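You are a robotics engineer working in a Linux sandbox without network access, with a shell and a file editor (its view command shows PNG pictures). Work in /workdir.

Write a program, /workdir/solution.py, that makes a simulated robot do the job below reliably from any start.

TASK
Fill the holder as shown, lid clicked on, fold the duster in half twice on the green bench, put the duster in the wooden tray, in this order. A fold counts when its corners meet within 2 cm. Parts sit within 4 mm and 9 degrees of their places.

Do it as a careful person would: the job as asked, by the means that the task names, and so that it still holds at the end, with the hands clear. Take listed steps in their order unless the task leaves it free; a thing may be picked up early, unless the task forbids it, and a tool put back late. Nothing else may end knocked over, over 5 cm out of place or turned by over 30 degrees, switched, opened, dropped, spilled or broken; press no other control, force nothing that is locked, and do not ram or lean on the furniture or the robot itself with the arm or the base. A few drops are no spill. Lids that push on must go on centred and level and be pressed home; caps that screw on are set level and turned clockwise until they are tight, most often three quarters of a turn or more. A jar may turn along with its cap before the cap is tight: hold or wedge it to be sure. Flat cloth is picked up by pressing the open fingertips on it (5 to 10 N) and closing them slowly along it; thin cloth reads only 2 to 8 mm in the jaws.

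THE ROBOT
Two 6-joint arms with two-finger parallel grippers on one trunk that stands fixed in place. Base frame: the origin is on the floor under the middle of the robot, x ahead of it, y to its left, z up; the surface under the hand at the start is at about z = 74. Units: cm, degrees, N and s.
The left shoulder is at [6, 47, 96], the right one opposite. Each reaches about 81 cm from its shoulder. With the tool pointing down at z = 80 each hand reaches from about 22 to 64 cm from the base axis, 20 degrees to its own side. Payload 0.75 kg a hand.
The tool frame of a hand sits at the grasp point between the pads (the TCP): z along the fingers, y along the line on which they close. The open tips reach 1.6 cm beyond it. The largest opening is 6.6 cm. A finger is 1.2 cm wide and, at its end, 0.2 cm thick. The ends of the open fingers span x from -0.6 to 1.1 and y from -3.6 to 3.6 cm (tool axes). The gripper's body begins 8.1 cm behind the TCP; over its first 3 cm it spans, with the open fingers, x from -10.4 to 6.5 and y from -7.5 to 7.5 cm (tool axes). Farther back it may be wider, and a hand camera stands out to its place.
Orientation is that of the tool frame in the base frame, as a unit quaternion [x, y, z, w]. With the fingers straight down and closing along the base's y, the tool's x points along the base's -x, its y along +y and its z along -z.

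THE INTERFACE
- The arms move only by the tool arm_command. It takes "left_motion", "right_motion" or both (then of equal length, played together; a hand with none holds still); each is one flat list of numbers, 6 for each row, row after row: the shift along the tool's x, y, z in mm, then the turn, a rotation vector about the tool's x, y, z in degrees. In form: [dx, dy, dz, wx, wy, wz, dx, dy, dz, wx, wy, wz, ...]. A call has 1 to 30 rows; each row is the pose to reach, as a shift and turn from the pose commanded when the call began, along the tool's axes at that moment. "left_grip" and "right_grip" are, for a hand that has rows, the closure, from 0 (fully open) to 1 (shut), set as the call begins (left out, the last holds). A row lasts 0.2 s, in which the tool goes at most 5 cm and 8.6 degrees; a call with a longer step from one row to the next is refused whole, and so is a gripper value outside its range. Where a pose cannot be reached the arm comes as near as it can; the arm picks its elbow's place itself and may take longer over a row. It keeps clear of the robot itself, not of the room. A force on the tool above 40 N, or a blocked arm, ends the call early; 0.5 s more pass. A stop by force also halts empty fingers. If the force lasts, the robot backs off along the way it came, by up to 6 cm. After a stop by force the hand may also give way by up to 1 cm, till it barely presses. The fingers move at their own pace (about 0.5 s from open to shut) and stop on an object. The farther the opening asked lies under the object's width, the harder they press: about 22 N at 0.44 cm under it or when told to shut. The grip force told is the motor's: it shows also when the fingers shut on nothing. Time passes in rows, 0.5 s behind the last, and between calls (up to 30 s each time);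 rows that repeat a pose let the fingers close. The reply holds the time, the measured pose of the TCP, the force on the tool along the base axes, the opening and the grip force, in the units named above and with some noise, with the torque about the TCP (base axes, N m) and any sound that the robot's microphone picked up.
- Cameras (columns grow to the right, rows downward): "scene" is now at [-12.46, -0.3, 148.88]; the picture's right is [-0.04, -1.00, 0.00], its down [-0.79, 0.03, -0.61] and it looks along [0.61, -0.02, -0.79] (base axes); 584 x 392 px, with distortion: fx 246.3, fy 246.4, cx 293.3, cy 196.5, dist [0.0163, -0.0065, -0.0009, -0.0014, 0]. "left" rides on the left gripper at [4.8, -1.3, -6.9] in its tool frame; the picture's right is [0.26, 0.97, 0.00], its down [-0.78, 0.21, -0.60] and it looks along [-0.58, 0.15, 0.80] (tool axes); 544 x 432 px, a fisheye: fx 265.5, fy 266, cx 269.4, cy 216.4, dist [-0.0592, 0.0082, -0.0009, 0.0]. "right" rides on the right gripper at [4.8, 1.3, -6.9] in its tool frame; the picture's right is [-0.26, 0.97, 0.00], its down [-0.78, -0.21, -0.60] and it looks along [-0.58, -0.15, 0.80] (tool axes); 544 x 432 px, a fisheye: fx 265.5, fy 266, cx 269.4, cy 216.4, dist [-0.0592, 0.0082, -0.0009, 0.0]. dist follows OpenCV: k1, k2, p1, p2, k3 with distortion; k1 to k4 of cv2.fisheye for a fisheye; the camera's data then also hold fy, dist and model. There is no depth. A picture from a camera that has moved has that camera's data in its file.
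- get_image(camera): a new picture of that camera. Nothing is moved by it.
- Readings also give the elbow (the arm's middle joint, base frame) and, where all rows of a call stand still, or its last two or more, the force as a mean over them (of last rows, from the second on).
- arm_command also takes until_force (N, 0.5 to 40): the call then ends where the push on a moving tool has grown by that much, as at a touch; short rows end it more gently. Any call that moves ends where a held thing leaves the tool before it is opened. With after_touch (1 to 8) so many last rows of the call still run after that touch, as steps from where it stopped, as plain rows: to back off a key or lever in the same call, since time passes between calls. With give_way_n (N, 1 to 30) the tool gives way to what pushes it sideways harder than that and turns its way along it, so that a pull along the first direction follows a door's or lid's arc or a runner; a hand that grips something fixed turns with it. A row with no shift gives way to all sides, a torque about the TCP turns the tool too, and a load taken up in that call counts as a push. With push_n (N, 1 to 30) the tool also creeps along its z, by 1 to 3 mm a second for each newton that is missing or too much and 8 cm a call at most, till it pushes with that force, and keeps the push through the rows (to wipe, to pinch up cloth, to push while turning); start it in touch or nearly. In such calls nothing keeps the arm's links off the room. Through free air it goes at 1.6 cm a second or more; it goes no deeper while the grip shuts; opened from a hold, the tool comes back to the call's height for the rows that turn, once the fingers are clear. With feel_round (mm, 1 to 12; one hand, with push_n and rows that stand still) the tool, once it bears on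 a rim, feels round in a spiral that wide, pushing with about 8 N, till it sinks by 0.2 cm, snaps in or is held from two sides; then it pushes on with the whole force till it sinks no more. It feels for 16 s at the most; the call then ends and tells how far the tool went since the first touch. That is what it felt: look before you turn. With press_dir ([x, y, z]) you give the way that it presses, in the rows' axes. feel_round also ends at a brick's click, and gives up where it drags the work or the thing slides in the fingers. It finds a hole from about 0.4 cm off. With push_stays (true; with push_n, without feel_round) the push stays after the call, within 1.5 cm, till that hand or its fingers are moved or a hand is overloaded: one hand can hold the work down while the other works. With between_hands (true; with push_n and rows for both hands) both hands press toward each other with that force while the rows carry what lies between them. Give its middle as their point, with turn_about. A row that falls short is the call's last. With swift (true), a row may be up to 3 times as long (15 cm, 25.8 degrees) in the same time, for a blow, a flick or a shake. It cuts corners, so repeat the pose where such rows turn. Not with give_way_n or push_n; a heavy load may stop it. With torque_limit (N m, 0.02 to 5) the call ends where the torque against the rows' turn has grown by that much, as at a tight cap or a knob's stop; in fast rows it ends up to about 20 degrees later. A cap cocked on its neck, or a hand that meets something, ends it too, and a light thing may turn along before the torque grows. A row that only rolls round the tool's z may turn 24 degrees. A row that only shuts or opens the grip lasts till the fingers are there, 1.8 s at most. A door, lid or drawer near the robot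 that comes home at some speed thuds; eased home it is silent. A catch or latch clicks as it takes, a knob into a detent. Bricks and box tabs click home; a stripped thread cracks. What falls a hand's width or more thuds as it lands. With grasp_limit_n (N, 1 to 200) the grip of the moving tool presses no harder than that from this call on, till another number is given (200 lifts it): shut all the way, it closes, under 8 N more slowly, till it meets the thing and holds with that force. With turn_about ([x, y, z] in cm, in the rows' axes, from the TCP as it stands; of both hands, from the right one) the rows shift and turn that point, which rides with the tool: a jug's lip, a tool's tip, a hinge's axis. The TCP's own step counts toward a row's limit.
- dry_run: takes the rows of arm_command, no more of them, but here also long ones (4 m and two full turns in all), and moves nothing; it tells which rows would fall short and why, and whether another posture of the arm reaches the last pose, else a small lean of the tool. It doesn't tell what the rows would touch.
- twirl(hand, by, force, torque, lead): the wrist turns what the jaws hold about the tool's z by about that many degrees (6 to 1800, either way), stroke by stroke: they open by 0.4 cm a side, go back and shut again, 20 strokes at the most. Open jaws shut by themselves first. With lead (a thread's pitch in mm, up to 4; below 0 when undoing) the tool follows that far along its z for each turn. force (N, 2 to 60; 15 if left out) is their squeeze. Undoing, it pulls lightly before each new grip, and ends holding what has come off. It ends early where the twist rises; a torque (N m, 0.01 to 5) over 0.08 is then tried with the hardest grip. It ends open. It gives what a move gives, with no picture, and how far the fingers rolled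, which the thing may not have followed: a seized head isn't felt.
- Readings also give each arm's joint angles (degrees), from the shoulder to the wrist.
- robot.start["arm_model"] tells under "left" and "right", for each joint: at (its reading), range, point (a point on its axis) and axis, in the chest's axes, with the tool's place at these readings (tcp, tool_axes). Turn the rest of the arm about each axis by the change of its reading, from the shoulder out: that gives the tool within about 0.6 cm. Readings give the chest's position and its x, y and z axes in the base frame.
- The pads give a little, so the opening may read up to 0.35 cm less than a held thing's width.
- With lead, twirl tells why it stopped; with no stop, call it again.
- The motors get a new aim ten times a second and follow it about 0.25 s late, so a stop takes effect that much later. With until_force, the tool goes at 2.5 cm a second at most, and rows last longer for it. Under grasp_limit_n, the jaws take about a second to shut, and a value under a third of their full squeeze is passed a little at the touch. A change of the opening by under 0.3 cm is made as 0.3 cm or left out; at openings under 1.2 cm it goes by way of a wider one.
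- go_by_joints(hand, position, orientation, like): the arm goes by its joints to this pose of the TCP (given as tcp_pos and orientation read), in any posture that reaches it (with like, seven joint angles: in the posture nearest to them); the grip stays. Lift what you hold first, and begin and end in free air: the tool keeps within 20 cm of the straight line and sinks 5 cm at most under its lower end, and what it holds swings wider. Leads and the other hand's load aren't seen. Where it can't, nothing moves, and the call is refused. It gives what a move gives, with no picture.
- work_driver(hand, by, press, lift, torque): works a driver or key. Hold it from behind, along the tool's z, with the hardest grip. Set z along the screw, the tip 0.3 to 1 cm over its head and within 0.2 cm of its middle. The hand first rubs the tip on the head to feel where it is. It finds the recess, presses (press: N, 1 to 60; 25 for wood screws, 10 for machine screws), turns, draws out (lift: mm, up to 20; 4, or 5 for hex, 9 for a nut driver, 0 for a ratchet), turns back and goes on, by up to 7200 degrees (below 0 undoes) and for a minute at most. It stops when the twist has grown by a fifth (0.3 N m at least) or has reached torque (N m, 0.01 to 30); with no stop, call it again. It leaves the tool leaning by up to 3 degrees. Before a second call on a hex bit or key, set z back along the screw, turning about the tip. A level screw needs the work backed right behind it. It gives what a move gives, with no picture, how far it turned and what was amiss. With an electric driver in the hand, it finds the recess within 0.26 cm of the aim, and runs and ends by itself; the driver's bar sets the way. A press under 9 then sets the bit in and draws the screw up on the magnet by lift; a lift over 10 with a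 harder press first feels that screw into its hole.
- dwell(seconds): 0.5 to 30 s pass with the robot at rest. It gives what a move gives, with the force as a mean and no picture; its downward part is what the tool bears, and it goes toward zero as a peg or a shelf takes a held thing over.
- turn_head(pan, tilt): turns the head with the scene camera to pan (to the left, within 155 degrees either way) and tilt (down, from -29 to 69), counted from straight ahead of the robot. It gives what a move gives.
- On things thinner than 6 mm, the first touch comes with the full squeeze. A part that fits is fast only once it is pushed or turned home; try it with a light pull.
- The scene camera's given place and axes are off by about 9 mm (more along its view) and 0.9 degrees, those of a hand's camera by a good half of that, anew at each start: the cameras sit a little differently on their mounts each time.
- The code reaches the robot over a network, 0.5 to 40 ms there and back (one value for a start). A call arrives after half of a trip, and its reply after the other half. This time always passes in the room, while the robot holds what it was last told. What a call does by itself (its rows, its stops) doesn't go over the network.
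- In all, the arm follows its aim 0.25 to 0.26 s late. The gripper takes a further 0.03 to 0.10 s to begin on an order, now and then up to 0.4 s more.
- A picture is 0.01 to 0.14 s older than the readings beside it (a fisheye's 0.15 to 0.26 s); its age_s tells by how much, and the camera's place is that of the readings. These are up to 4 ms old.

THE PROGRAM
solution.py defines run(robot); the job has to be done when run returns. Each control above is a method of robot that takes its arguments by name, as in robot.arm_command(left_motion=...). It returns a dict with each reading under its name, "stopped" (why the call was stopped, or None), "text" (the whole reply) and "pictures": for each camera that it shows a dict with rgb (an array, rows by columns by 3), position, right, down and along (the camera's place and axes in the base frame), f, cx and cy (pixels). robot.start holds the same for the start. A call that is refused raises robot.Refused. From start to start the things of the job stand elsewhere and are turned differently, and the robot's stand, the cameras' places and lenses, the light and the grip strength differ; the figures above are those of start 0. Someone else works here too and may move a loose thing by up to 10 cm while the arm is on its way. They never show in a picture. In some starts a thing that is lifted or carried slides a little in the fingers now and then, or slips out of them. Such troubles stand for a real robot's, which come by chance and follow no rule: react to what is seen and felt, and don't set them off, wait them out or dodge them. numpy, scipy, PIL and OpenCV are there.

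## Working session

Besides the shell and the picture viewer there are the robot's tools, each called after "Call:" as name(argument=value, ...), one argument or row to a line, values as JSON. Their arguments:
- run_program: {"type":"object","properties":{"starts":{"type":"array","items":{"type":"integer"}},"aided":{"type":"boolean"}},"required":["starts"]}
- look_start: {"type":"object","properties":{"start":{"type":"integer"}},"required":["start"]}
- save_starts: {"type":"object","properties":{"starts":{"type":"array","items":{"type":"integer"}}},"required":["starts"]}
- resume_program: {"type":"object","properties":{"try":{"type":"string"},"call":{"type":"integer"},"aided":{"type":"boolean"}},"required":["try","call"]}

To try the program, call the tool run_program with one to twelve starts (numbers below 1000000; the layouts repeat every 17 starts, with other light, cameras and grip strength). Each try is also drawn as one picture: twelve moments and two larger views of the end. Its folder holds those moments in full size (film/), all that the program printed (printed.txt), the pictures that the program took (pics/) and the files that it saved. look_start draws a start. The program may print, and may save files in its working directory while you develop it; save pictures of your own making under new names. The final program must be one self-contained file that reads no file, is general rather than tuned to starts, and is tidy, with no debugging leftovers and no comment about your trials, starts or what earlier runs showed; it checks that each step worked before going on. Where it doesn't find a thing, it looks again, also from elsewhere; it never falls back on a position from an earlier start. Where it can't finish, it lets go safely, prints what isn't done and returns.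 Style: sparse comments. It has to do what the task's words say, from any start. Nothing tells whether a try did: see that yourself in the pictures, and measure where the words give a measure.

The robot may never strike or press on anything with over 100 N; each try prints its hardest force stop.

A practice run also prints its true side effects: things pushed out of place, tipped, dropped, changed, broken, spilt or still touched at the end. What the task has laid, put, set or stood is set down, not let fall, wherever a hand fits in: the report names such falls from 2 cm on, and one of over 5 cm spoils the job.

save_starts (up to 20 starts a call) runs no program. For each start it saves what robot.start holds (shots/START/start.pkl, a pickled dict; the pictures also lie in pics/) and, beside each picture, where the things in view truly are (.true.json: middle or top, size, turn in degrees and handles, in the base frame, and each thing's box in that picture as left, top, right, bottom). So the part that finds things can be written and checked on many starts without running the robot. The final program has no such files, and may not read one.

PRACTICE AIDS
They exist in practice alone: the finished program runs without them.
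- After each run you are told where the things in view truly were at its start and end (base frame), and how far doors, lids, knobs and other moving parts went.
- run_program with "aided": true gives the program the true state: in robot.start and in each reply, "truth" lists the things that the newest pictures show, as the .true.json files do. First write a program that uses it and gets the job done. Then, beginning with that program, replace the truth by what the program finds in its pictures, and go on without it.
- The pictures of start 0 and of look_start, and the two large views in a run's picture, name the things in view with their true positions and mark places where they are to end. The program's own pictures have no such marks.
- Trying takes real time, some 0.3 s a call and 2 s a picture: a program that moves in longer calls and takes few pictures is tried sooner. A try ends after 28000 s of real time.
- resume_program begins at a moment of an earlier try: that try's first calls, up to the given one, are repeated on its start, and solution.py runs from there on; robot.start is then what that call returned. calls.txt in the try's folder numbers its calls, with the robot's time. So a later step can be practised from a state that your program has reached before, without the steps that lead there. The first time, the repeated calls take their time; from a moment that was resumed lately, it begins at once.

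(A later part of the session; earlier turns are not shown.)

View /workdir/pics/a.png

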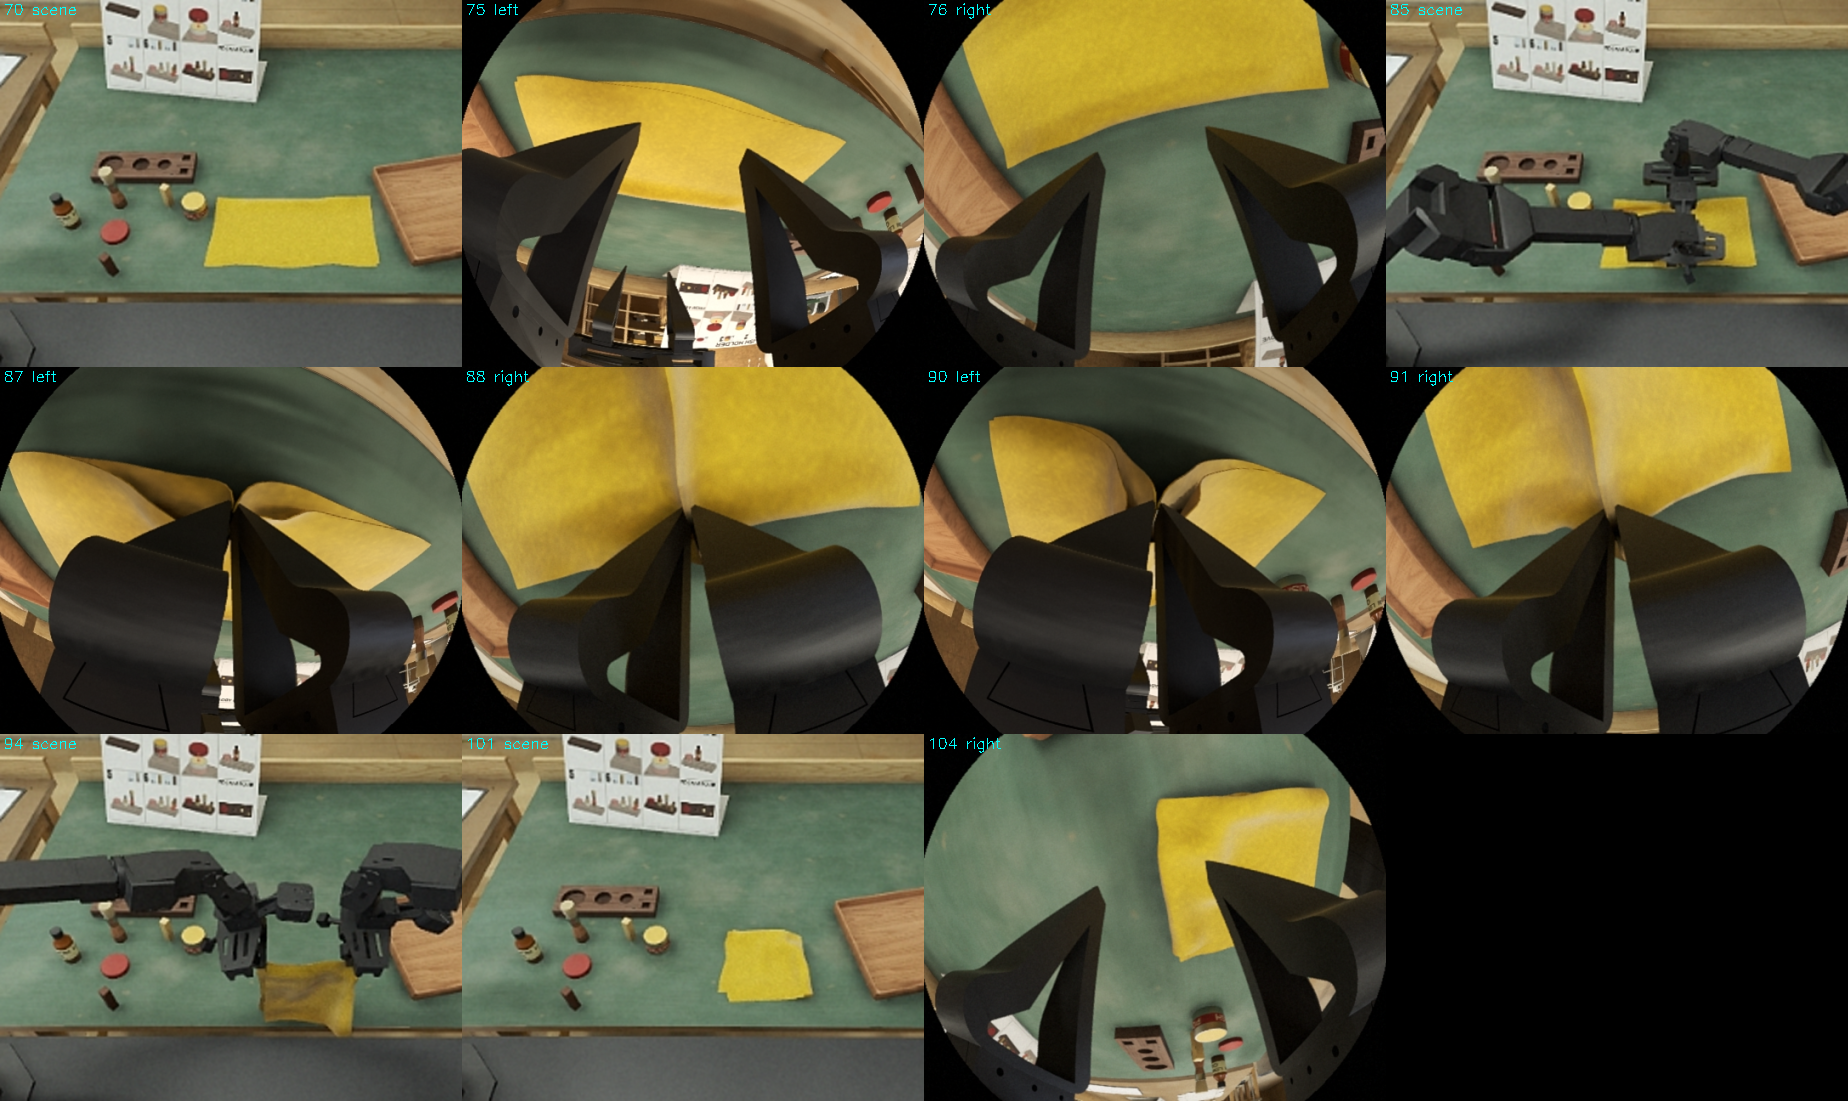

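```bash
cd /workdir/src && for i in 5 6 7 8 9 10 11 12; do echo "--- e$i"; grep -v '^$' e$i.py | cut -c1-200; done | head -210
```

```text
--- e5
def fold1(lab, L, R, rig, cy=-2):
    o = lab.outline(); C = o.corners
    ml, mr = (C[0] + C[3]) / 2, (C[1] + C[2]) / 2
    u = unit(ml - mr); yaw = heading(u); mid = (ml + mr) / 2
    pl, pr = o.crossing(mid, u) - 2.2 * u, o.crossing(mid, -u) + 2.2 * u
    half = np.linalg.norm(pl - pr) / 2
    ends = lambda x, z, s: np.array([x, cy + s * half, BENCH + z])
    RL = lab.reach(L, [pl, pl + 18 * UP, ends(52, 17, 1), ends(32, 0, 1)], yaw - 180); RR = lab.reach(R, [pr, pr + 18 * UP, ends(52, 17, -1), ends(32, 0, -1)], yaw)
    print(RL[:, 2], RR[:, 2], pl, pr)
    if not lab.pinch([(L, pl, RL), (R, pr, RR)]): raise Trouble('no pinch')
    lab.move({a: [a.pose.shifted(18 * UP)] for a in (L, R)}); lab.snap('up18')
    back = turn([0, 0, 90 - yaw])
    def to(*pts): lab.move({L: [fingertips(ends(x, z, 1), back @ RL) for x, z in pts], R: [fingertips(ends(x, z, -1), back @ RR) for x, z in pts]})
    to((52, 17), (50, 15), (42, 9), (31, 1.0)); lab.snap('laid', ())
    rig.call('arm_command', left_motion=[0.] * 6, right_motion=[0.] * 6, left_grip=0.5, right_grip=0.5)
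    lab.move({a: [a.pose.shifted(8 * UP)] for a in (L, R)})
    lab.cell.park(L, R)
def fold2(lab, L, R, rig):
    o = lab.outline(); C = o.corners
    mn, mf = (C[0] + C[1]) / 2, (C[2] + C[3]) / 2
    u = unit(mf - mn); yaw = heading(u); mid = (mn + mf) / 2
    p = (o.crossing(mid, u) + o.crossing(mid, -u)) / 2
    P = lambda y, z: np.array([p[0] - 1, p[1] + y, BENCH + z])
    Rm = lab.reach(R, [p, P(0, 18)], yaw); print(p, Rm[:, 2])
    if not lab.pinch([(R, p, Rm)]): raise Trouble('no pinch')
    def to(*pts): lab.move({R: [fingertips(P(y, z), Rm) for y, z in pts]})
    to((0, 8)); lab.snap('up8', ('scene', 'right'))
    to((0, 18)); lab.snap('up18', ('scene', 'right'))
    to((-3, 15), (-10, 9)); lab.snap('half', ('scene',))
    to((-18, 1.2)); lab.snap('laid', ('scene',))
    rig.grip(R, 3.3); lab.move({R: [R.pose.shifted(8 * UP)]}); lab.snap('clear', ('right',))
    lab.cell.park(R); lab.outline()
def exp(lab, L, R, rig):
    fold1(lab, L, R, rig)
    dump_state(lab.cell, 'f1.pkl')
    fold2(lab, L, R, rig)
    dump_state(lab.cell, 'f2.pkl')
--- e6
def measure(lab, arm, pair, out):
    o = Outline(lab.cell.look(arm)); u = unit(pair[1] - pair[0])
    c = [o.corner(pair[0], out - u), o.corner(pair[1], out + u)]
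    tip = arm.pose(FINGERTIP)
    return o, c, [None if p is None else round(float(abs((p - tip) @ u)), 2) for p in c]
def trial(lab, L, R, rig, offs, opening, force=7, limit=30):
    o = Outline(lab.cell.look()); C = o.corners; T0 = np.array(lab.spy.truth['duster']['own_corners'])
    pairs = {L: C[[0, 3]], R: C[[1, 2]]}; mid = C.mean(0); grips = []; info = {}
    for arm, off in zip((L, R), offs):
        pair = pairs[arm]; out = unit(pair.mean(0) - mid); u = unit(pair[1] - pair[0])
        spot = pair.mean(0) - 2.5 * out
        Rm = lab.reach(arm, [spot, spot + 18 * UP], heading(-out))
        rig.grip(arm, opening); lab.cell.travel(arm, fingertips(spot + 9 * UP, Rm), floor=84)
        oo, c, d = measure(lab, arm, pair, out)
        m = (c[0] + c[1]) / 2; u = unit(c[1] - c[0]); out = unit(np.cross(u, UP) * np.sign(np.cross(u, UP) @ out))
        spot = oo.crossing(m - 3 * out, out) - 2.3 * out + off * u
        Rm = lab.reach(arm, [spot, spot + 18 * UP], heading(-out))
        print(arm.side, 'corners', c[0][:2], c[1][:2], 'len', np.linalg.norm(c[1] - c[0]), 'head', pair[:, :2].ravel(), 'spot', spot[:2])
        lab.bear(arm, spot, Rm, force); info[arm] = (np.array(c), out, u)
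    for arm in (L, R): print(arm.side, 'borne', measure(lab, arm, *info[arm][:2])[2], 'off', (arm.pose(FINGERTIP) - info[arm][0].mean(0)) @ info[arm][2], arm.width)
    rig.call('arm_command', grasp_limit_n=limit, left_motion=[0.] * 6, right_motion=[0.] * 6, left_grip=1.0, right_grip=1.0)
    def rep(tag, inn):
        s = []
        for arm in (L, R):
            c, out, u = info[arm]; s += [measure(lab, arm, c + np.outer((inn, -inn), u), out)[2], arm.width]
        lab.cell.look(); T = np.array(lab.spy.truth['duster']['own_corners']); D = (T - T0)[:, 0]
        print(lab.spy.n, tag, *s, 'true take-up L %.1f %.1f R %.1f %.1f' % (D[0], -D[3], D[1], -D[2]))
    rep('pinched', 2.5)
    lab.move({a: [a.pose.shifted(6 * UP)] for a in (L, R)}); rep('up6', 6)
    return info
def exp(lab, L, R, rig):
    trial(lab, L, R, rig, (0, 0), 4.5)
    lab.move({a: [a.pose.shifted(12 * UP)] for a in (L, R)}); lab.snap('up18')
--- e7
def exp(lab, L, R, rig):
    f = Folder(lab.cell)
    f.fold_first()
    dump_state(lab.cell, 'f1.pkl')
    f.fold_second()
    f.survey()
    dump_state(lab.cell, 'f2.pkl')
--- e8
def exp(lab, L, R, rig):
    f = Folder(lab.cell); f.side = 34.3
    f.fold_second()
    f.survey()
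    dump_state(lab.cell, 'f2.pkl')
--- e9
def exp(lab, L, R, rig):
    f = Folder(lab.cell); f.side = 34.3
    for yaw, lean in ((0, 0), (0, 10), (0, 18), (0, 25), (0, 32), (0, 38), (180, -10), (180, -25), (-45, 25), (-90, 10)):
        base = L.pose.inverse(); rows = []
        xs = range(34, 19, -1)
        for x in xs:
            s = base @ fingertips(np.array([x, 0, BENCH]), downward(yaw, lean)); rows += [float(v) for v in np.r_[10 * s.p, turn_of(s.R)]]
        t = lab.spy._r.dry_run(left_motion=rows)['text']
        import re
        m = re.search(r'row (\d+)', t)
        print(yaw, lean, 'first bad x', m and xs[int(m.group(1)) - 1], t[:170] if lean == 25 else '')
    f.fold_second()
    f.survey()
    dump_state(lab.cell, 'f2.pkl')
--- e10
def exp(lab, L, R, rig):
    f = Folder(lab.cell); f.side = 34.3
    tips = [a.pose(FINGERTIP) for a in (L, R)]
    cr = crease_between(*tips).at_height(np.mean(tips, 0)[2]); hands = {a: cr.inverse() @ a.pose for a in (L, R)}
    def to(*pts, snap=True):
        rig.together({a: [Pose([x, -5, BENCH + z], turn([0, -t, 0])) @ hands[a] for x, z, t in pts] for a in (L, R)})
        if snap:
            lab.cell.look(); C = np.array(lab.spy.truth['duster']['own_corners']); D = np.linalg.norm(C[:, None] - C, axis=2)
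            print(pts[-1], 'x', C[:, 0], 'y', C[:, 1], 'z', C[:, 2] - 74, 'all %.1f' % D.max(), 'w', L.width, R.width)
    def again(): to((40, 9, 0), (34, 18.5, 0), (26, 18, 0), snap=False); rig.call('dwell', seconds=1)
    print('A'); to((24.4, 15.1, 0), (31, 7, 0), (38, 1.2, 0)); to((41, 1, 0)); to((44, 1, 0)); to((47, 1, 0)); again()
    print('B'); to((27, 15.1, 0), (35, 7, 0), (42, 1.2, 0)); to((44.5, 1, 0)); to((47, 1, 0)); again()
    print('C'); to((22, 18, 0), (22, 15.1, 0), (31, 7, 0), (40, 2.5, 0)); to((43, 2, 0)); to((45, 0.7, 0))
    rig.grip((L, R), 3.3); SNAP(f, 'open', ()); f.withdraw(); f.survey(); dump_state(lab.cell, 'f2.pkl')
--- e11
def exp(lab, L, R, rig):
    f = Folder(lab.cell); f.side = 34.3; cell = lab.cell
    C = f.survey()
    mid = C[2:].mean(0); out = unit(mid - C[:2].mean(0))
    rig.grip(L, OPEN); cell.travel(L, fingertips(np.array([mid[0] - 3, mid[1] + 19, BENCH + 2]), downward(-90, 10)))
    Rm = lab.reach(R, [mid, mid + 18 * UP], heading(out) + 90)
    rig.grip(R, 5.0); cell.travel(R, fingertips(mid, Rm) @ Pose(-11 * UP), floor=84)
    o = Outline(cell.look(R), BENCH + 0.8); cell.look(L)
    side = np.cross(UP, out)
    rim = o.crossing(mid - 5 * out, out, 2.5); print(rim)
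    spot = rim - 1.8 * out
    tool = fingertips(spot + 0.3 * UP, Rm)
    rig.go(R, tool.shifted(3 * UP)); f.bear(R, tool, 6); SNAP(f, 'borne', ('left', 'right'))
    q0, aim0 = R.q, R.aim
    for w in (4.3, 3.6, 2.9, 2.2, 1.5, 0):
        s = (5.0 - max(w, 0.8)) / 2
        q = R.posture(R.forward(q0 + R.offsets).shifted(-s * out), q0)
        aim = aim0 + q - q0
        m = R.aiming([aim] * 2)
        rig.call('arm_command', right_motion=m, right_grip=1 - w / OPEN, grasp_limit_n=30); R.lag = R.aim - R.q
        print(w, R.width, (R.pose(FINGERTIP) - spot) @ out, R.force)
    rig.grip(R, 0); SNAP(f, 'shut', ('left', 'right'))
    g = R.pose
    rig.go(R, g.shifted(7 * UP), step=1.5); SNAP(f, 'up7', ('left', 'right', 'scene'))
    rig.go(R, g.shifted(19 * UP), step=1.5); SNAP(f, 'up19', ('left', 'scene'))
    T = cell.tray.pose; yaw = heading(T.R[:, 0]); yaw += 90 * round((-90 - yaw) / 90); land = standing(*T.p[:2], yaw)
    start = standing(*g(FINGERTIP)[:2], heading(out)); hand = start.inverse() @ fingertips(start.p, g.R)
    def to(*pts): rig.go(R, *[land @ Pose([x, 0, z]) @ hand for x, z in pts], step=1.5)
    to((-13.5, 19)); to((-13.5, 16), (-7, 13.5), (-2.5, 10.5)); SNAP(f, 'half', ('scene',))
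    to((2.5, 6), (5, 3.2), (6, 1.5)); SNAP(f, 'laid', ('scene', 'right'))
    rig.grip(R, 3.3); rig.go(R, R.pose.shifted(8 * UP)); SNAP(f, 'clear', ('right',)); cell.park(L, R); SNAP(f, 'end', ())
--- e12
def exp(lab, L, R, rig):
    f = Folder(lab.cell); f.side = 34.3; cell = lab.cell
    R.lag = np.zeros(6)
    g = R.pose; tip = g(FINGERTIP); h0 = heading(g.R[:, 1]); h0 = wrap(h0, 180)
    print(tip, h0)
    hand = turn([0, 0, -h0]) @ g.R
    T = cell.tray.pose; yaw = heading(T.R[:, 0]); yaw += 90 * round((-90 - yaw) / 90); land = standing(*T.p[:2], yaw)
    def at(p, h, z): return fingertips(np.array([p[0], p[1], BENCH + z]), turn([0, 0, h]) @ hand)
    LEN = 13.0
    axle = tip - LEN * turn([0, 0, h0]) @ AHEAD
    state = dict(axle=axle * (1, 1, 0), p=tip * (1, 1, 0), z=1.0)
    def tow(tag, goal, z):
        goal = goal * (1, 1, 0); n = int(np.ceil(np.linalg.norm(goal - state['p']) / 0.5)); poses = []
        for i in range(n):
            p = state['p'] + (goal - state['p']) * (i + 1) / n
            state['axle'] = p - LEN * unit(p - state['axle'])
            if i % 3 == (n - 1) % 3: poses.append(at(p, heading(p - state['axle']), state['z'] + (z - state['z']) * (i + 1) / n))
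        state.update(p=goal, z=z)
        r = rig.go(R, *poses, step=3); SNAP(f, tag + ' %.0f' % heading(goal - state['axle']), ('scene', 'right'))
    rig.go(R, at(tip, h0, 1.0))
    tow('a', tip + (0, -6, 0), 1.2)
    tow('b', land((-19, 0, 0)), 1.5)
    tow('c', land((-12, 0, 0)), 7)
    tow('d', land((-4, 0, 0)), 7)
    tow('e', land((3, 0, 0)), 5)
    tow('f', land((7.3, 0, 0)), 1.5)
    rig.grip(R, 3.3); rig.go(R, R.pose.shifted(10 * UP)); SNAP(f, 'clear', ('right',)); cell.park(R); rig.call('turn_head', pan=-15, tilt=50); SNAP(f, 'end', ())
```

```bash
cd /workdir && ls runs | tr '\n' ' '; cat src/e20.py; cut -c1-170 runs/048*/debug.txt | head -60
```

```text
002_start1 003_start0 004_start0 004_start14 004_start9 005_start14 006_start14 007_start0 007_start9 008_start0 009_start0 010_start0 011_start0 012_start12 012_start3 013_start0 013_start3 014_start6 015_start1 015_start12 015_start3 015_start5 016_start0 016_start12 016_start5 016_start7 017_start0 017_start12 017_start7 018_start14 018_start2 018_start22 018_start3 019_start14 020_start14 021_start14 022_start14 023_start14 024_start18 024_start19 024_start21 024_start23 024_start25 024_start26 024_start27 024_start28 024_start30 024_start31 024_start32 024_start33 025_start14 026_start14 027_start14 028_start14 029_start14 030_start14 031_start14 032_start14 033_start14 034_start14 035_start14 036_start14 037_start14 038_start14 039_start14 040_start14 041_start14 042_start14 043_start14 044_start13 044_start4 044_start6 045_start4 046_start4 047_start4 048_start14 049_start0 049_start11 049_start12 049_start14 049_start3 049_start4 049_start6 049_start9 
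def exp(lab, L, R, rig):
    f = Folder(lab.cell); f.side = 34.3
    tips = [a.pose(FINGERTIP) for a in (L, R)]; print(tips)
    cr = crease_between(*tips).at_height(np.mean(tips, 0)[2]); hands = {a: cr.inverse() @ a.pose for a in (L, R)}
    def to(*pts, snap=True):
        rig.together({a: [Pose([x, -5, BENCH + z]) @ hands[a] for x, z in pts] for a in (L, R)})
        if snap:
            lab.cell.look(); C = np.array(lab.spy.truth['duster']['own_corners']); D = np.linalg.norm(C[:, None] - C, axis=2)
            print(pts[-1], 'x', C[:, 0], 'y', C[:, 1], 'z', C[:, 2] - 74, 'all %.1f' % D.max(), 'w', L.width, R.width)
    def again(x): to((40, 9), (34, 18.5), (x, 18), snap=False); to((x, 18))
    again(24); print('broom 14'); to((24, 14.2), (33, 13.8)); to((38, 11), (42, 7)); to((44.5, 3), (46, 0.7))
    again(24); print('broom 13'); to((24, 14.5), (27, 13), (34, 12.5)); to((39, 9.5), (42.5, 6)); to((44.5, 3), (46, 0.7))
    again(27); print('broom 14, on bench'); to((27, 14.2), (35, 13.8)); to((39.5, 11), (43, 7)); to((45, 3), (46, 0.7))
    again(27); print('broom 12, on bench'); to((27, 15), (31, 12.5), (37, 12)); to((40.5, 9.5), (43.5, 6)); to((45, 3), (46, 0.7))
    rig.grip((L, R), 3.3); SNAP(f, 'open', ()); f.withdraw(); f.survey()
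[array([44.92,  1.97, 74.81]), array([ 44.84, -11.99,  74.81])]
(24, 18) x [25.  22.  22.6 23.9] y [1.2 3.  3.  3.1] z [0.7 3.6 2.4 2.3] all 4.5 w 0.19 0.17
broom 14
(33, 13.8) x [28.7 29.  28.1 28.6] y [2.2 3.  3.1 3.1] z [0.1 0.4 0.1 0.1] all 1.1 w 0.19 0.17
(42, 7) x [30.1 30.9 30.  30.5] y [2.7 3.5 3.6 3.6] z [0.1 0.3 0.1 0.1] all 1.1 w 0.19 0.17
(46, 0.7) x [30.2 31.5 30.6 30.9] y [2.7 3.  3.3 3.6] z [0.1 0.4 0.3 0.1] all 1.4 w 0.21 0.17
(24, 18) x [25.  21.8 22.6 23.7] y [0.8 2.8 2.7 3. ] z [0.6 3.5 2.2 2.1] all 4.8 w 0.19 0.17
broom 13
(34, 12.5) x [27.7 28.  27.  27.2] y [1.7 3.5 3.5 2.7] z [0.1 0.3 0.1 0.1] all 1.9 w 0.19 0.17
(42.5, 6) x [29.9 30.8 29.7 30.1] y [2.3 3.9 4.  3.2] z [0.1 0.3 0.2 0.1] all 1.8 w 0.19 0.17
(46, 0.7) x [30.1 31.4 30.4 30.6] y [2.4 3.1 3.2 3.1] z [0.1 0.4 0.2 0.1] all 1.5 w 0.21 0.17
(27, 18) x [28.6 24.9 25.6 26.7] y [1.1 2.7 2.6 3.1] z [0.7 3.7 2.4 2.3] all 5.0 w 0.19 0.17
broom 14, on bench
(35, 13.8) x [31.1 30.1 29.8 30. ] y [2.  2.6 2.6 2.5] z [0.1 0.3 0.1 0.1] all 1.4 w 0.19 0.17
(43, 7) x [31.6 31.5 31.  31.2] y [2.2 2.6 2.7 2.6] z [0.1 0.4 0.3 0.2] all 0.8 w 0.19 0.17
(46, 0.7) x [31.4 31.5 30.9 31.2] y [2.2 2.4 2.6 2.5] z [0.1 0.4 0.3 0.2] all 0.7 w 0.21 0.17
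(27, 18) x [27.4 24.6 25.6 26.7] y [1.4 3.2 3.1 3.3] z [0.9 3.9 2.4 2.3] all 4.5 w 0.19 0.17
broom 12, on bench
(37, 12) x [30.3 29.9 29.3 29.7] y [2.2 3.7 3.8 2.9] z [0.1 0.3 0.1 0.1] all 1.9 w 0.19 0.17
(43.5, 6) x [31.1 31.2 30.6 31. ] y [2.3 3.7 3.8 2.9] z [0.1 0.4 0.3 0.2] all 1.6 w 0.21 0.17
(46, 0.7) x [31.1 31.5 30.7 31.1] y [2.3 2.6 3.  2.8] z [0.1 0.4 0.2 0.1] all 0.9 w 0.21 0.17
38 open [[31.1,2.3],[31.5,2.7,74.4],[30.7,3.0,74.2],[31.1,2.8]] top 76.7 w 3.31 3.29 pairs 0.6 all 0.9
42 outline [[30.5, 2.0], [32.0, -14.5], [48.0, -13.8], [48.0, 2.8]] area 314 ext 16.8 16.5
    true [[31.1,2.3],[31.5,2.7,74.4],[30.7,3.0,74.2],[31.1,2.8]] top 76.8 w 3.31 3.29 pairs 0.6 all 0.9
```

```bash
cd /workdir && for r in 033 034 035 036 037; do echo "== $r"; grep -v "bear\|^   #" runs/${r}_*/debug.txt | cut -c1-200 | tail -32; done; cat src/e19.py | cut -c1-220
```

```text
== 033
away
(24.4, 15.1, 0) x [26.  22.8 23.2 25.3] y [3.4 2.4 2.7 3.3] z [ 0.1 -0.1 -0.5  0.1] all 3.4 w 0.19 0.17
(28, 12, 0) x [25.  22.9 23.1 24.2] y [2.4 2.4 2.9 1.6] z [ 0.1 -2.6 -2.9  0.1] all 3.6 w 0.19 0.17
(32.5, 8.6, 0) x [25.  22.3 22.7 24.3] y [2.1 2.4 3.  1. ] z [ 0.1 -2.9 -3.2  0.1] all 4.2 w 0.19 0.17
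(38, 5, 0) x [26.1 23.9 23.9 25.5] y [2.5 2.8 3.3 1.3] z [0.1 0.2 0.  0.1] all 2.6 w 0.19 0.17
(43, 5, 0) x [30.7 29.  28.9 30.2] y [3.1 2.8 3.4 2.1] z [0.1 0.2 0.2 0.1] all 1.8 w 0.19 0.17
(46, 1, 0) x [31.5 30.7 30.6 31.6] y [3.5 2.5 3.3 2.7] z [0.1 0.4 0.3 0.2] all 1.3 w 0.21 0.17
(49, 1, 0) x [34.  33.6 33.5 34.1] y [3.7 2.6 3.3 2.9] z [0.1 0.4 0.3 0.2] all 1.2 w 0.21 0.17
toward, tilt
(52, 18, 20) x [53.6 50.3 50.5 52.3] y [2.8 1.4 3.4 3. ] z [1.3 1.  1.7 1.7] all 3.6 w 0.19 0.17
(51, 15, 30) x [54.2 51.  52.1 52.3] y [3.4 1.5 3.6 3.3] z [0.1 0.1 0.1 0.1] all 3.7 w 0.21 0.17
TROUBLE the right hand can't reach [ 46.9 -12.2  88.1]
== 034
A
(38, 1.2, 0) x [27.1 22.6 22.5 26.5] y [2.8 1.9 2.5 1.1] z [0.1 0.1 0.  0.2] all 4.6 w 0.19 0.17
(41, 1, 0) x [29.9 25.4 25.3 29.3] y [2.8 1.9 2.4 1.1] z [0.1 0.2 0.1 0.2] all 4.6 w 0.19 0.17
(44, 1, 0) x [32.9 28.6 28.5 32.4] y [2.9 1.9 2.5 1.2] z [0.1 0.2 0.1 0.2] all 4.4 w 0.19 0.17
(47, 1, 0) x [35.9 31.7 31.5 35.3] y [2.9 1.8 2.3 1.2] z [0.1 0.2 0.1 0.2] all 4.4 w 0.19 0.17
B
(42, 1.2, 0) x [27.9 25.5 26.6 27.7] y [2.3 1.  2.6 2.3] z [0.1 0.1 0.2 0.2] all 2.7 w 0.23 0.17
(44.5, 1, 0) x [29.4 27.9 28.8 29.4] y [2.5 1.3 2.9 2.5] z [0.1 0.3 0.3 0.2] all 1.9 w 0.21 0.17
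(47, 1, 0) x [32.  30.6 31.5 32.1] y [2.7 1.4 3.  2.6] z [0.1 0.3 0.3 0.2] all 1.9 w 0.21 0.17
C
(40, 2.5, 0) x [25.4 24.6 25.  25.6] y [2.2 2.4 3.6 2.4] z [0.1 0.3 0.2 0.1] all 1.5 w 0.21 0.17
(43, 2, 0) x [28.1 27.5 27.8 28.3] y [2.8 2.3 3.6 3. ] z [0.1 0.4 0.2 0.1] all 1.3 w 0.21 0.17
(45, 0.7, 0) x [29.3 29.5 29.6 29.7] y [3.  1.9 3.3 3.1] z [0.1 0.4 0.3 0.2] all 1.4 w 0.21 0.17
26 open [[29.2,3.1],[29.4,2.0,74.4],[29.5,3.4,74.3],[29.7,3.2,74.2]] top 77.1 w 3.31 3.29 pairs 1.2 all 1.4
31 outline [[29.2, 2.2], [30.8, -14.2], [45.8, -13.5], [46.2, 2.5]] area 294
    true [[29.2,3.1],[29.5,2.0,74.4],[29.6,3.4,74.3],[29.7,3.2,74.2]] top 77.3 w 3.31 3.29 pairs 1.2 all 1.4
== 035
1 outline [[29.2, 2.2], [30.8, -14.2], [46.0, -13.0], [45.8, 2.8]] area 293
    true [[29.2,3.1],[29.5,2.0,74.4],[29.6,3.4,74.3],[29.7,3.2,74.2]] top 77.3 w 3.31 3.29 pairs 1.2 all 1.4
== 036
1 outline [[29.2, 2.2], [30.8, -14.2], [45.5, -13.8], [45.8, 2.8]] area 293
    true [[29.2,3.1],[29.5,2.0,74.4],[29.6,3.4,74.3],[29.7,3.2,74.2]] top 77.3 w 3.31 3.29 pairs 1.2 all 1.4
[46.34 -5.48 74.  ]
12 borne [[29.2,3.1],[29.4,2.1,74.4],[29.5,3.4,74.3],[29.7,3.2,74.2]] top 77.5 w 6.59 5.0 pairs 1.1 all 1.3
4.3 4.31 -0.09 [-0.5 -0.6  9.2]
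3.6 3.63 -0.23 [ 0.9 -0.1  9. ]
2.9 2.91 -0.39 [4.2 2.3 8.9]
2.2 2.05 -0.59 [4.2 3.5 8.7]
1.5 1.58 -0.87 [-1.3 -1.   2. ]
0 1.04 -0.73 [2.2 2.1 2.7]
21 shut [[29.4,2.8],[29.8,1.7,74.4],[29.7,3.0,74.3],[29.9,2.9,74.2]] top 77.7 w 6.59 1.04 pairs 1.2 all 1.3
25 up7 [[32.6,1.9],[34.1,1.1,74.4],[32.9,2.1,74.3],[33.0,2.0,74.2]] top 83.9 w 6.59 1.03 pairs 1.6 all 1.7
28 up19 [[46.6,-0.5,76.4],[42.6,0.3,79.6],[41.5,-2.6],[42.9,-2.1]] top 95.5 w 6.59 1.03 pairs 5.2 all 6.3
31 half [[46.7,-21.8],[46.4,-20.7,76.2],[38.4,-14.8],[36.4,-17.1,74.5]] top 86.1 w 6.59 1.06 pairs 3.1 all 11.3
34 laid [[48.6,-25.3,74.6],[49.4,-26.9,75.9],[39.5,-19.1,75.1],[39.4,-19.5]] top 79.3 w 6.59 1.06 pairs 2.2 all 12.6
37 clear [[48.7,-25.1,74.6],[49.3,-26.6,75.8],[39.4,-19.4,74.4],[39.4,-19.5]] top 79.2 w 6.59 3.27 pairs 2.0 all 12.3
40 end [[48.7,-25.1,74.6],[49.3,-26.6,75.8],[39.4,-19.4,74.4],[39.4,-19.5]] top 79.2 w 6.59 3.27 pairs 2.0 all 12.3
== 037
[43.81 -5.72 74.51] 0.9
4 a -25 [[32.8,2.6],[33.2,1.2,74.4],[33.1,2.6,74.3],[33.3,2.5,74.2]] top 77.8 w 6.59 1.04 pairs 1.4 all 1.5
7 b -57 [[38.0,-0.6],[37.7,-2.2,74.4],[38.3,-0.8,74.3],[38.4,-1.0,74.2]] top 78.0 w 6.59 1.06 pairs 1.5 all 1.7
10 c -66 [[43.0,-10.1],[42.6,-11.8,74.4],[43.2,-10.3,74.3],[43.2,-10.4,74.2]] top 82.9 w 6.59 1.06 pairs 1.6 all 1.8
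13 d -72 [[45.6,-16.5],[45.1,-18.4,74.5],[45.6,-16.8,74.2],[45.8,-16.9]] top 83.1 w 6.59 1.06 pairs 1.7 all 2.0
16 e -75 [[47.5,-23.5,75.7],[46.8,-25.3,75.2],[47.1,-23.7,75.8],[47.4,-23.7,75.7]] top 80.8 w 6.59 1.06 pairs 1.7 all 2.0
19 f -76 [[48.0,-25.9,74.6],[47.4,-28.0,74.9],[47.7,-26.3,74.7],[47.9,-26.3,74.7]] top 78.2 w 6.59 1.06 pairs 1.7 all 2.2
22 clear [[48.0,-25.9,74.6],[47.4,-28.0,74.9],[47.7,-26.3,74.7],[47.9,-26.3,74.7]] top 78.2 w 6.59 3.27 pairs 1.7 all 2.2
25 end [[48.0,-25.9,74.6],[47.4,-28.0,74.9],[47.7,-26.3,74.7],[47.9,-26.3,74.7]] top 78.2 w 6.59 3.27 pairs 1.7 all 2.2

def G(f, tag, cams=('scene',)):
    spy = f.cell.robot
    for c in cams: spy.get_image(camera=c)
    d = spy.truth['duster']; C = np.array(d['own_corners']); D = np.linalg.norm(C[:, None] - C, axis=2)
    print(spy.n, tag, 'x', C[:, 0], 'y', C[:, 1], 'z', C[:, 2] - 74, 'top %.1f' % (d['top_z'] - 74), 'w', f.left.width, f.right.width, 'take %.1f %.1f' % (34.4 - D[0, 1], 34.2 - D[2, 3]), 'all %.1f' % D.max())

def exp(lab, L, R, rig):
    f = Folder(lab.cell); f.side = 34.3
    corners = f.survey()
    horn, landing, hands = f.plan_second(corners[:2], corners[2:]); print(horn, landing.p, DESC(hands))
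    near, far = f.arms[::-horn]; hands[near] = fingertips(hands[near](FINGERTIP), downward(heading(-hands[near].R[:, 0]), 30))
    edges = [corners[:2], corners[2:]][::-horn]; insets = [(0.6, 2.0, -0.35), (INSET, 6.5, -0.1)][::-horn]
    near, far = f.arms[::-horn]
    spots = [hands[arm](FINGERTIP) for arm in f.arms]
    f.hover({arm: hands[arm] @ LOOKOUT for arm in f.arms})
    inwards = [unit(spots[1] - spots[0]), unit(spots[0] - spots[1])]
    spots = [f.aim_at(*row, *how) for *row, how in zip(f.arms, edges, inwards, insets)]
    tools = {arm: fingertips(spot, hands[arm].R) for arm, spot in zip(f.arms, spots)}
    inward = dict(zip(f.arms, inwards))
    rig.together({arm: [tool @ Pose(-2.5 * UP)] for arm, tool in tools.items()})
    for arm in f.arms: f.bear(arm, tools[arm])
    G(f, 'borne', ('left',))
    rig.grip(f.arms, 0, grasp_limit_n=30)
    G(f, 'pinched', ('left', 'right'))
    rig.together({arm: [tools[arm].shifted(3.5 * UP)] for arm in f.arms})
    G(f, 'up', ('left', 'right'))
    rig.grip(near, 6.0)
    G(f, 'open', ('left',))
    rig.go(near, tools[near].shifted(6.5 * UP))
    G(f, 'clear', ('left',))
    tools[near] = tools[near].shifted(2.7 * inward[near])
    rig.go(near, tools[near].shifted(6.5 * UP), tools[near].shifted(1.0 * UP), within=0.15)
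    G(f, 'astride', ('left',))
    rig.grip(near, 0)
    G(f, 'again', ('left', 'right'))
    crease = crease_between(*[tools[a](FINGERTIP) for a in f.arms])
    tools[near] = tools[near].shifted(-2.5 * UP)
    hands = {arm: crease.inverse() @ tool for arm, tool in tools.items()}
    frames = f.stations(crease, landing)
    def carry(frames): rig.together({arm: [frame @ hands[arm] for frame in frames] for arm in f.arms})
    carry([crease.shifted(6 * UP)]); G(f, 'up6', ('left', 'right'))
    carry(frames[2:-5]); G(f, 'hanging')
    carry(frames[-5:-2] + [landing @ Pose([13.5, 0, 4.0]), landing @ Pose([14.5, 0, 3.5])]); G(f, 'laid')
    rig.grip(f.arms, 3.3); f.withdraw(); G(f, 'end')
```

```bash
cd /workdir && for r in 025 026 027 028 029 030 031 032 038 039 040 041 042 045; do echo "== $r"; awk '/^def exp/{f=1} f' runs/${r}_*/solution.py | cut -c1-170 | grep -i "pinch\|grip\|trial\|bear" | head -6; done
```

```text
== 025
        if not lab.pinch(arm, p, Rm): return
    rig.call('arm_command', left_motion=[0.] * 6, right_motion=[0.] * 6, left_grip=0.5, right_grip=0.5); lab.snap('open', ('left',))
== 026
== 027
    trial(lab, L, R, rig, (0, 0), 4.5)
== 028
== 029
== 030
== 031
== 032
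== 038
    rig.grip(L, OPEN); cell.travel(L, fingertips(np.array([mid[0] - 3, mid[1] + 19, BENCH + 2]), downward(-90, 10)))
    rig.grip(R, WIDE); cell.travel(R, fingertips(mid, Rm) @ Pose(-11 * UP), floor=84)
    rig.grip(R, 0, grasp_limit_n=30); SNAP(f, 'shut', ('left', 'right'))
    rig.grip(R, 3.3); rig.go(R, R.pose.shifted(10 * UP)); GAPS(f, 'clear', ('right',)); print(cell.robot.truth['duster']['centre'], cell.tray.pose.p)
== 039
    rig.grip(L, OPEN); cell.travel(L, fingertips(np.array([mid[0] - 3, mid[1] + 17, BENCH + 1]), downward(-90, 10)))
    rig.grip(R, WIDE); cell.travel(R, fingertips(mid, Rm) @ Pose(-11 * UP), floor=84)
        rig.go(R, at(w, BACK * (i + 1)), right_grip=1 - w / OPEN, grasp_limit_n=30)
    rig.grip(R, 0, grasp_limit_n=30); GAPS(f, 'shut', ('left', 'right'))
    rig.grip(R, 3.3); rig.go(R, R.pose.shifted(10 * UP)); GAPS(f, 'clear', ('right',)); print(cell.robot.truth['duster']['centre'], cell.tray.pose.p)
== 040
    rig.grip(L, OPEN); cell.travel(L, fingertips(np.array([mid[0] - 3, mid[1] + 20.5, BENCH + 1]), downward(-90, 10)))
    rig.grip(R, WIDE); cell.travel(R, fingertips(mid, Rm) @ Pose(-11 * UP), floor=84)
        rig.go(R, at(w, BACK * (i + 1)), right_grip=1 - w / OPEN, grasp_limit_n=30)
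    rig.grip(R, 0, grasp_limit_n=30); GAPS(f, 'shut', ('left', 'right'))
    rig.grip(R, 3.3); rig.go(R, R.pose.shifted(10 * UP)); GAPS(f, 'clear', ('right',)); print(cell.robot.truth['duster']['centre'], cell.tray.pose.p)
== 041
    rig.grip(L, OPEN); cell.travel(L, fingertips(np.array([mid[0] - 3, mid[1] + 20.5, BENCH + 1]), downward(-90, 10)))
    rig.grip(R, WIDE); cell.travel(R, fingertips(mid, Rm) @ Pose(-11 * UP), floor=84)
        rig.go(R, at(w, BACK * (i + 1)), right_grip=1 - w / OPEN, grasp_limit_n=30)
    rig.grip(R, 0, grasp_limit_n=30); GAPS(f, 'shut', ('left', 'right'))
    rig.grip(R, 3.3); rig.go(R, R.pose.shifted(10 * UP)); GAPS(f, 'clear', ('right',)); print(cell.robot.truth['duster']['centre'], cell.tray.pose.p)
== 042
    rig.grip(L, 3.3); rig.go(L, L.pose.shifted(8 * UP), L.pose.shifted(10 * UP + 7 * LEFT)); cell.park(L)
    rig.grip(R, 3.3); rig.go(R, R.pose.shifted(10 * UP)); GAPS(f, 'clear', ('right',)); print(cell.robot.truth['duster']['centre'], cell.tray.pose.p)
== 045
```

```bash
cd /workdir && for r in 029 030 031 045 046 047; do echo "== $r"; grep -v "^   #" runs/${r}_*/debug.txt | cut -c1-170 | tail -14; done
```

```text
== 029
== 030
  left edge [ 27.88  14.    28.38 -20.5 ] 34.5 rim [27.23 -3.26]
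  right edge [ 45.25 -21.88  45.12  14.25] 36.13 rim [44.63 -3.81]
   bear [ 0.19 -0.03  0.46] tilt -0.09 F [-1.49  0.86  9.82] trim [0. 0.]
   bear [0.02 0.17 0.26] tilt 0.19 F [ 0.65  0.67 11.66] trim [0. 0.]
   bear [-0.07  0.08  0.29] tilt 0.19 F [-0.21  0.28  8.39] trim [-0.1   0.12]
15 borne [[28.0,14.9,74.2],[28.1,-19.5,74.2],[28.6,-20.1],[28.6,14.1]] top 75.6 w 4.48 4.54 pairs 1.0 all 35.0
18 pinched [[27.8,12.8],[27.3,-16.6],[28.7,-19.0],[29.1,13.3]] top 77.0 w 0.17 0.47 pairs 2.8 all 32.3
the duster's corners are not to be seen
  halves right [-16.19  15.18] 0.17
22 up6 [[27.4,11.1],[27.5,-15.8],[29.5,-18.4],[29.5,12.2]] top 81.1 w 0.17 0.17 pairs 3.3 all 30.6
24 hanging [[24.1,4.2,75.9],[22.3,3.0,76.0],[21.8,-14.4,73.5],[30.8,-10.5]] top 93.5 w 0.17 0.17 pairs 9.8 all 18.9
26 laid [[30.6,6.9],[28.9,5.2],[21.8,-11.8,73.7],[32.4,-10.8]] top 76.9 w 0.17 0.17 pairs 10.7 all 20.7
31 outline [[30.8, 6.0], [22.0, -13.5], [44.0, -13.0], [46.2, 3.0]] area 406
    true [[30.5,6.9],[28.9,5.3],[21.7,-11.8,73.7],[32.3,-10.8]] top 77.1 w 3.27 3.29 pairs 10.7 all 20.7
== 031
1 outline [[27.8, 13.8], [28.5, -20.8], [45.8, -20.5], [45.0, 13.2]] area 602
    true [[27.8,15.0,74.2],[28.0,-19.5,74.2],[28.5,-20.1],[28.4,14.2]] top 75.5 w 3.31 3.33 pairs 1.0 all 35.1
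plan [27.75 13.75 74.  ] [28.12 -5.   74.  ] [array([ 0.42, -0.  , -0.91]), array([ 0.,  0., -1.])] [array([-0.91,  0.01, -0.42]), array([-1.  ,  0.01,  0.  ])]
  left ends [ 30.25  13.88  30.   -20.5 ] 34.38 rim [22.88 -3.61]
  right ends [ 38.75 -20.74  39.    13.25] 34.0 rim [44.62 -3.89]
   bear [-0.5   0.36  3.77] tilt 0.8 F [0.  0.2 0.3] trim [0. 0.]
TROUBLE arm_command was refused: row 1 steps farther than a row can; nothing moved
== 045
1 outline [[29.8, 12.8], [29.2, -21.5], [46.8, -22.5], [47.2, 11.5]] area 606 ext 17.5 34.1
    true [[29.4,12.7,74.2],[29.2,-21.7,74.2],[29.5,-22.2],[30.0,12.0]] top 75.4 w 3.32 3.35 pairs 0.9 all 34.9
plan -1 [29.5 -8.  74. ] [(-4, 18), (-4, 0)]
  left ends [ 30.34 -22.53  32.6   12.61] 35.21 spot [30.2  -5.23]
  right ends [ 41.61  12.    39.43 -21.97] 34.04 spot [43.72 -5.29]
   bear 1 [0.07 0.   0.6 ] tilt 0.03 F [-1.25  2.08  8.64]
   bear 0 [ 0.06 -0.08  0.3 ] tilt 0.02 F [-0.45 -0.23  8.25]
17 pinched [[29.7,10.9,74.2],[28.9,-18.6,74.2],[28.9,-20.0],[29.9,10.3]] top 77.3 w 0.43 0.22 pairs 1.4 all 30.9
  halves [array([15.29, 14.27]), array([14.69, 14.69])]
  halves [array([13.87, 13.88]), array([13.33, 13.17])]
26 hanging [[24.1,-3.0,75.9],[19.5,-4.2,75.9],[20.5,-1.3,76.3],[22.4,-1.5,76.4]] top 93.6 w 0.19 0.19 pairs 3.1 all 4.8
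33 outline [[29.8, 0.2], [30.0, -17.8], [46.2, -16.8], [46.8, -0.2]] area 314 ext 16.6 17.3
    true [[32.9,0.2],[28.6,-2.4],[29.8,0.3],[31.1,-0.6]] top 76.9 w 3.29 3.29 pairs 3.0 all 5.0
TROUBLE the folded duster lies where the hand can't draw it into the tray
== 046
  right ends [ 41.61  12.    39.43 -21.96] 34.03 spot [43.73 -5.29]
   bear 0 [ 0.06 -0.07  0.6 ] tilt -0.14 F [-0.68 -0.86  9.88]
   bear 0 [ 0.07 -0.08  0.28] tilt 0.01 F [-2.18 -2.62  9.54]
18 borne x [29.6 29.3 29.6 30.2] y [ 12.7 -21.7 -22.2  12. ] z [0.2 0.2 0.1 0.1] top 1.4 w 4.51 4.51 take -0.0 -0.0 all 34.9
21 pinched x [29.6 28.9 29.  29.8] y [ 11.1 -19.8 -20.3  10.2] z [0.2 0.2 0.1 0.1] top 2.8 w 0.7 0.22 take 3.5 3.7 all 31.4
24 up x [28.9 28.7 29.  29.8] y [ 10.2 -19.5 -20.4  10.1] z [0.1 0.2 0.1 0.1] top 3.7 w 0.19 0.19 take 4.7 3.7 all 30.6
27 open x [28.9 28.7 29.  29.8] y [ 10.1 -19.5 -20.4  10. ] z [0.1 0.2 0.1 0.1] top 3.6 w 4.97 0.19 take 4.8 3.8 all 30.5
30 clear x [28.9 28.7 29.  29.8] y [ 10.1 -19.5 -20.4  10. ] z [0.1 0.2 0.1 0.1] top 3.6 w 4.97 0.19 take 4.8 3.8 all 30.5
35 astride x [28.9 28.7 29.  29.8] y [ 10.1 -19.5 -20.4  10. ] z [0.1 0.2 0.1 0.1] top 3.4 w 4.97 0.19 take 4.8 3.8 all 30.5
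38 again x [28.8 28.4 29.  29.7] y [ 10.  -18.9 -20.3   9.9] z [0.1 0.2 0.1 0.1] top 3.0 w 1.11 0.19 take 5.5 4.0 all 30.3
41 up6 x [28.7 27.9 29.5 30.2] y [  8.5 -16.8 -19.1   8.4] z [0.1 0.1 0.1 0.1] top 7.2 w 1.11 0.19 take 9.1 6.7 all 27.6
44 hanging x [22.4 20.8 21.7 29.3] y [  0.9   1.8 -20.5 -14.8] z [ 2.3  4.4 -2.7  0.1] top 19.8 w 1.11 0.19 take 31.6 24.3 all 23.4
46 laid x [23.8 22.5 23.3 29.3] y [  0.4   1.3 -19.3 -14.8] z [-1.2  0.8 -7.4  0.1] top 16.5 w 1.11 0.19 take 31.9 23.6 all 22.2
52 end x [34.9 20.5 21.6 18.8] y [ -5.1 -11.5 -23.2   7.4] z [-73.9 -69.3 -73.9 -69.2] top -64.3 w 3.32 3.29 take 18.0 3.1 all 31.1
== 047
  right ends [ 41.61  12.    39.43 -21.99] 34.06 spot [43.75 -5.3 ]
   bear 2 [-0.17  0.03  0.73] tilt -0.1 F [-0.84  0.31  5.13]
   bear 0 [ 0.07 -0.05  0.28] tilt -0.1 F [-1.1  -1.72  8.9 ]
20 borne x [29.6 29.2 29.5 30.1] y [ 12.8 -21.5 -22.   12. ] z [0.2 0.2 0.1 0.1] top 1.4 w 4.48 4.51 take 0.1 0.2 all 34.8
23 pinched x [29.7 31.3 31.5 29.9] y [ 11.5 -21.6 -22.4  10.5] z [0.1 0.2 0.1 0.1] top 2.0 w 0.0 0.78 take 1.3 1.3 all 33.9
26 up x [30.4 31.9 32.1 30.5] y [ 11.2 -22.  -22.8  10.3] z [0.1 0.2 0.1 0.1] top 4.5 w 0.0 0.19 take 1.2 1.1 all 34.0
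28 open x [30.4 32.  32.2 30.5] y [ 11.2 -21.9 -22.8  10.3] z [0.1 0.2 0.1 0.1] top 4.5 w 6.02 0.19 take 1.3 1.1 all 34.0
30 clear x [30.4 32.  32.2 30.5] y [ 11.2 -21.9 -22.8  10.3] z [0.1 0.2 0.1 0.1] top 4.5 w 6.02 0.19 take 1.3 1.1 all 34.0
35 astride x [30.4 32.  32.2 30.5] y [ 11.2 -21.8 -22.7  10.3] z [0.1 0.2 0.1 0.1] top 4.5 w 6.02 0.19 take 1.4 1.2 all 33.9
38 again x [29.3 31.1 32.2 30.5] y [ 10.  -20.8 -22.6  10.2] z [0.1 0.1 0.1 0.1] top 4.5 w 0.19 0.19 take 3.5 1.4 all 32.8
41 up6 x [30.2 31.9 33.  31.4] y [  9.4 -20.2 -22.    9.7] z [0.1 0.1 0.1 0.1] top 7.0 w 0.19 0.19 take 4.8 2.5 all 31.7
44 hanging x [24.8 19.4 21.3 27.1] y [ -2.8  -3.9 -14.9 -15.4] z [ 0.1  0.4 -3.6  0.1] top 19.8 w 0.19 0.19 take 28.9 27.3 all 13.8
46 laid x [28.6 28.8 22.5 23. ] y [ -0.3  -0.7 -11.8 -15.8] z [ 0.2  0.3 -0.1  0. ] top 4.7 w 0.19 0.19 take 33.9 30.2 all 16.5
51 end x [28.5 28.8 22.5 23. ] y [ -0.3  -0.7 -11.8 -15.8] z [ 0.2  0.3 -0.1  0. ] top 3.2 w 3.29 3.27 take 33.9 30.2 all 16.4grep: runs/029_*/debug.txt: No such file or directory
```

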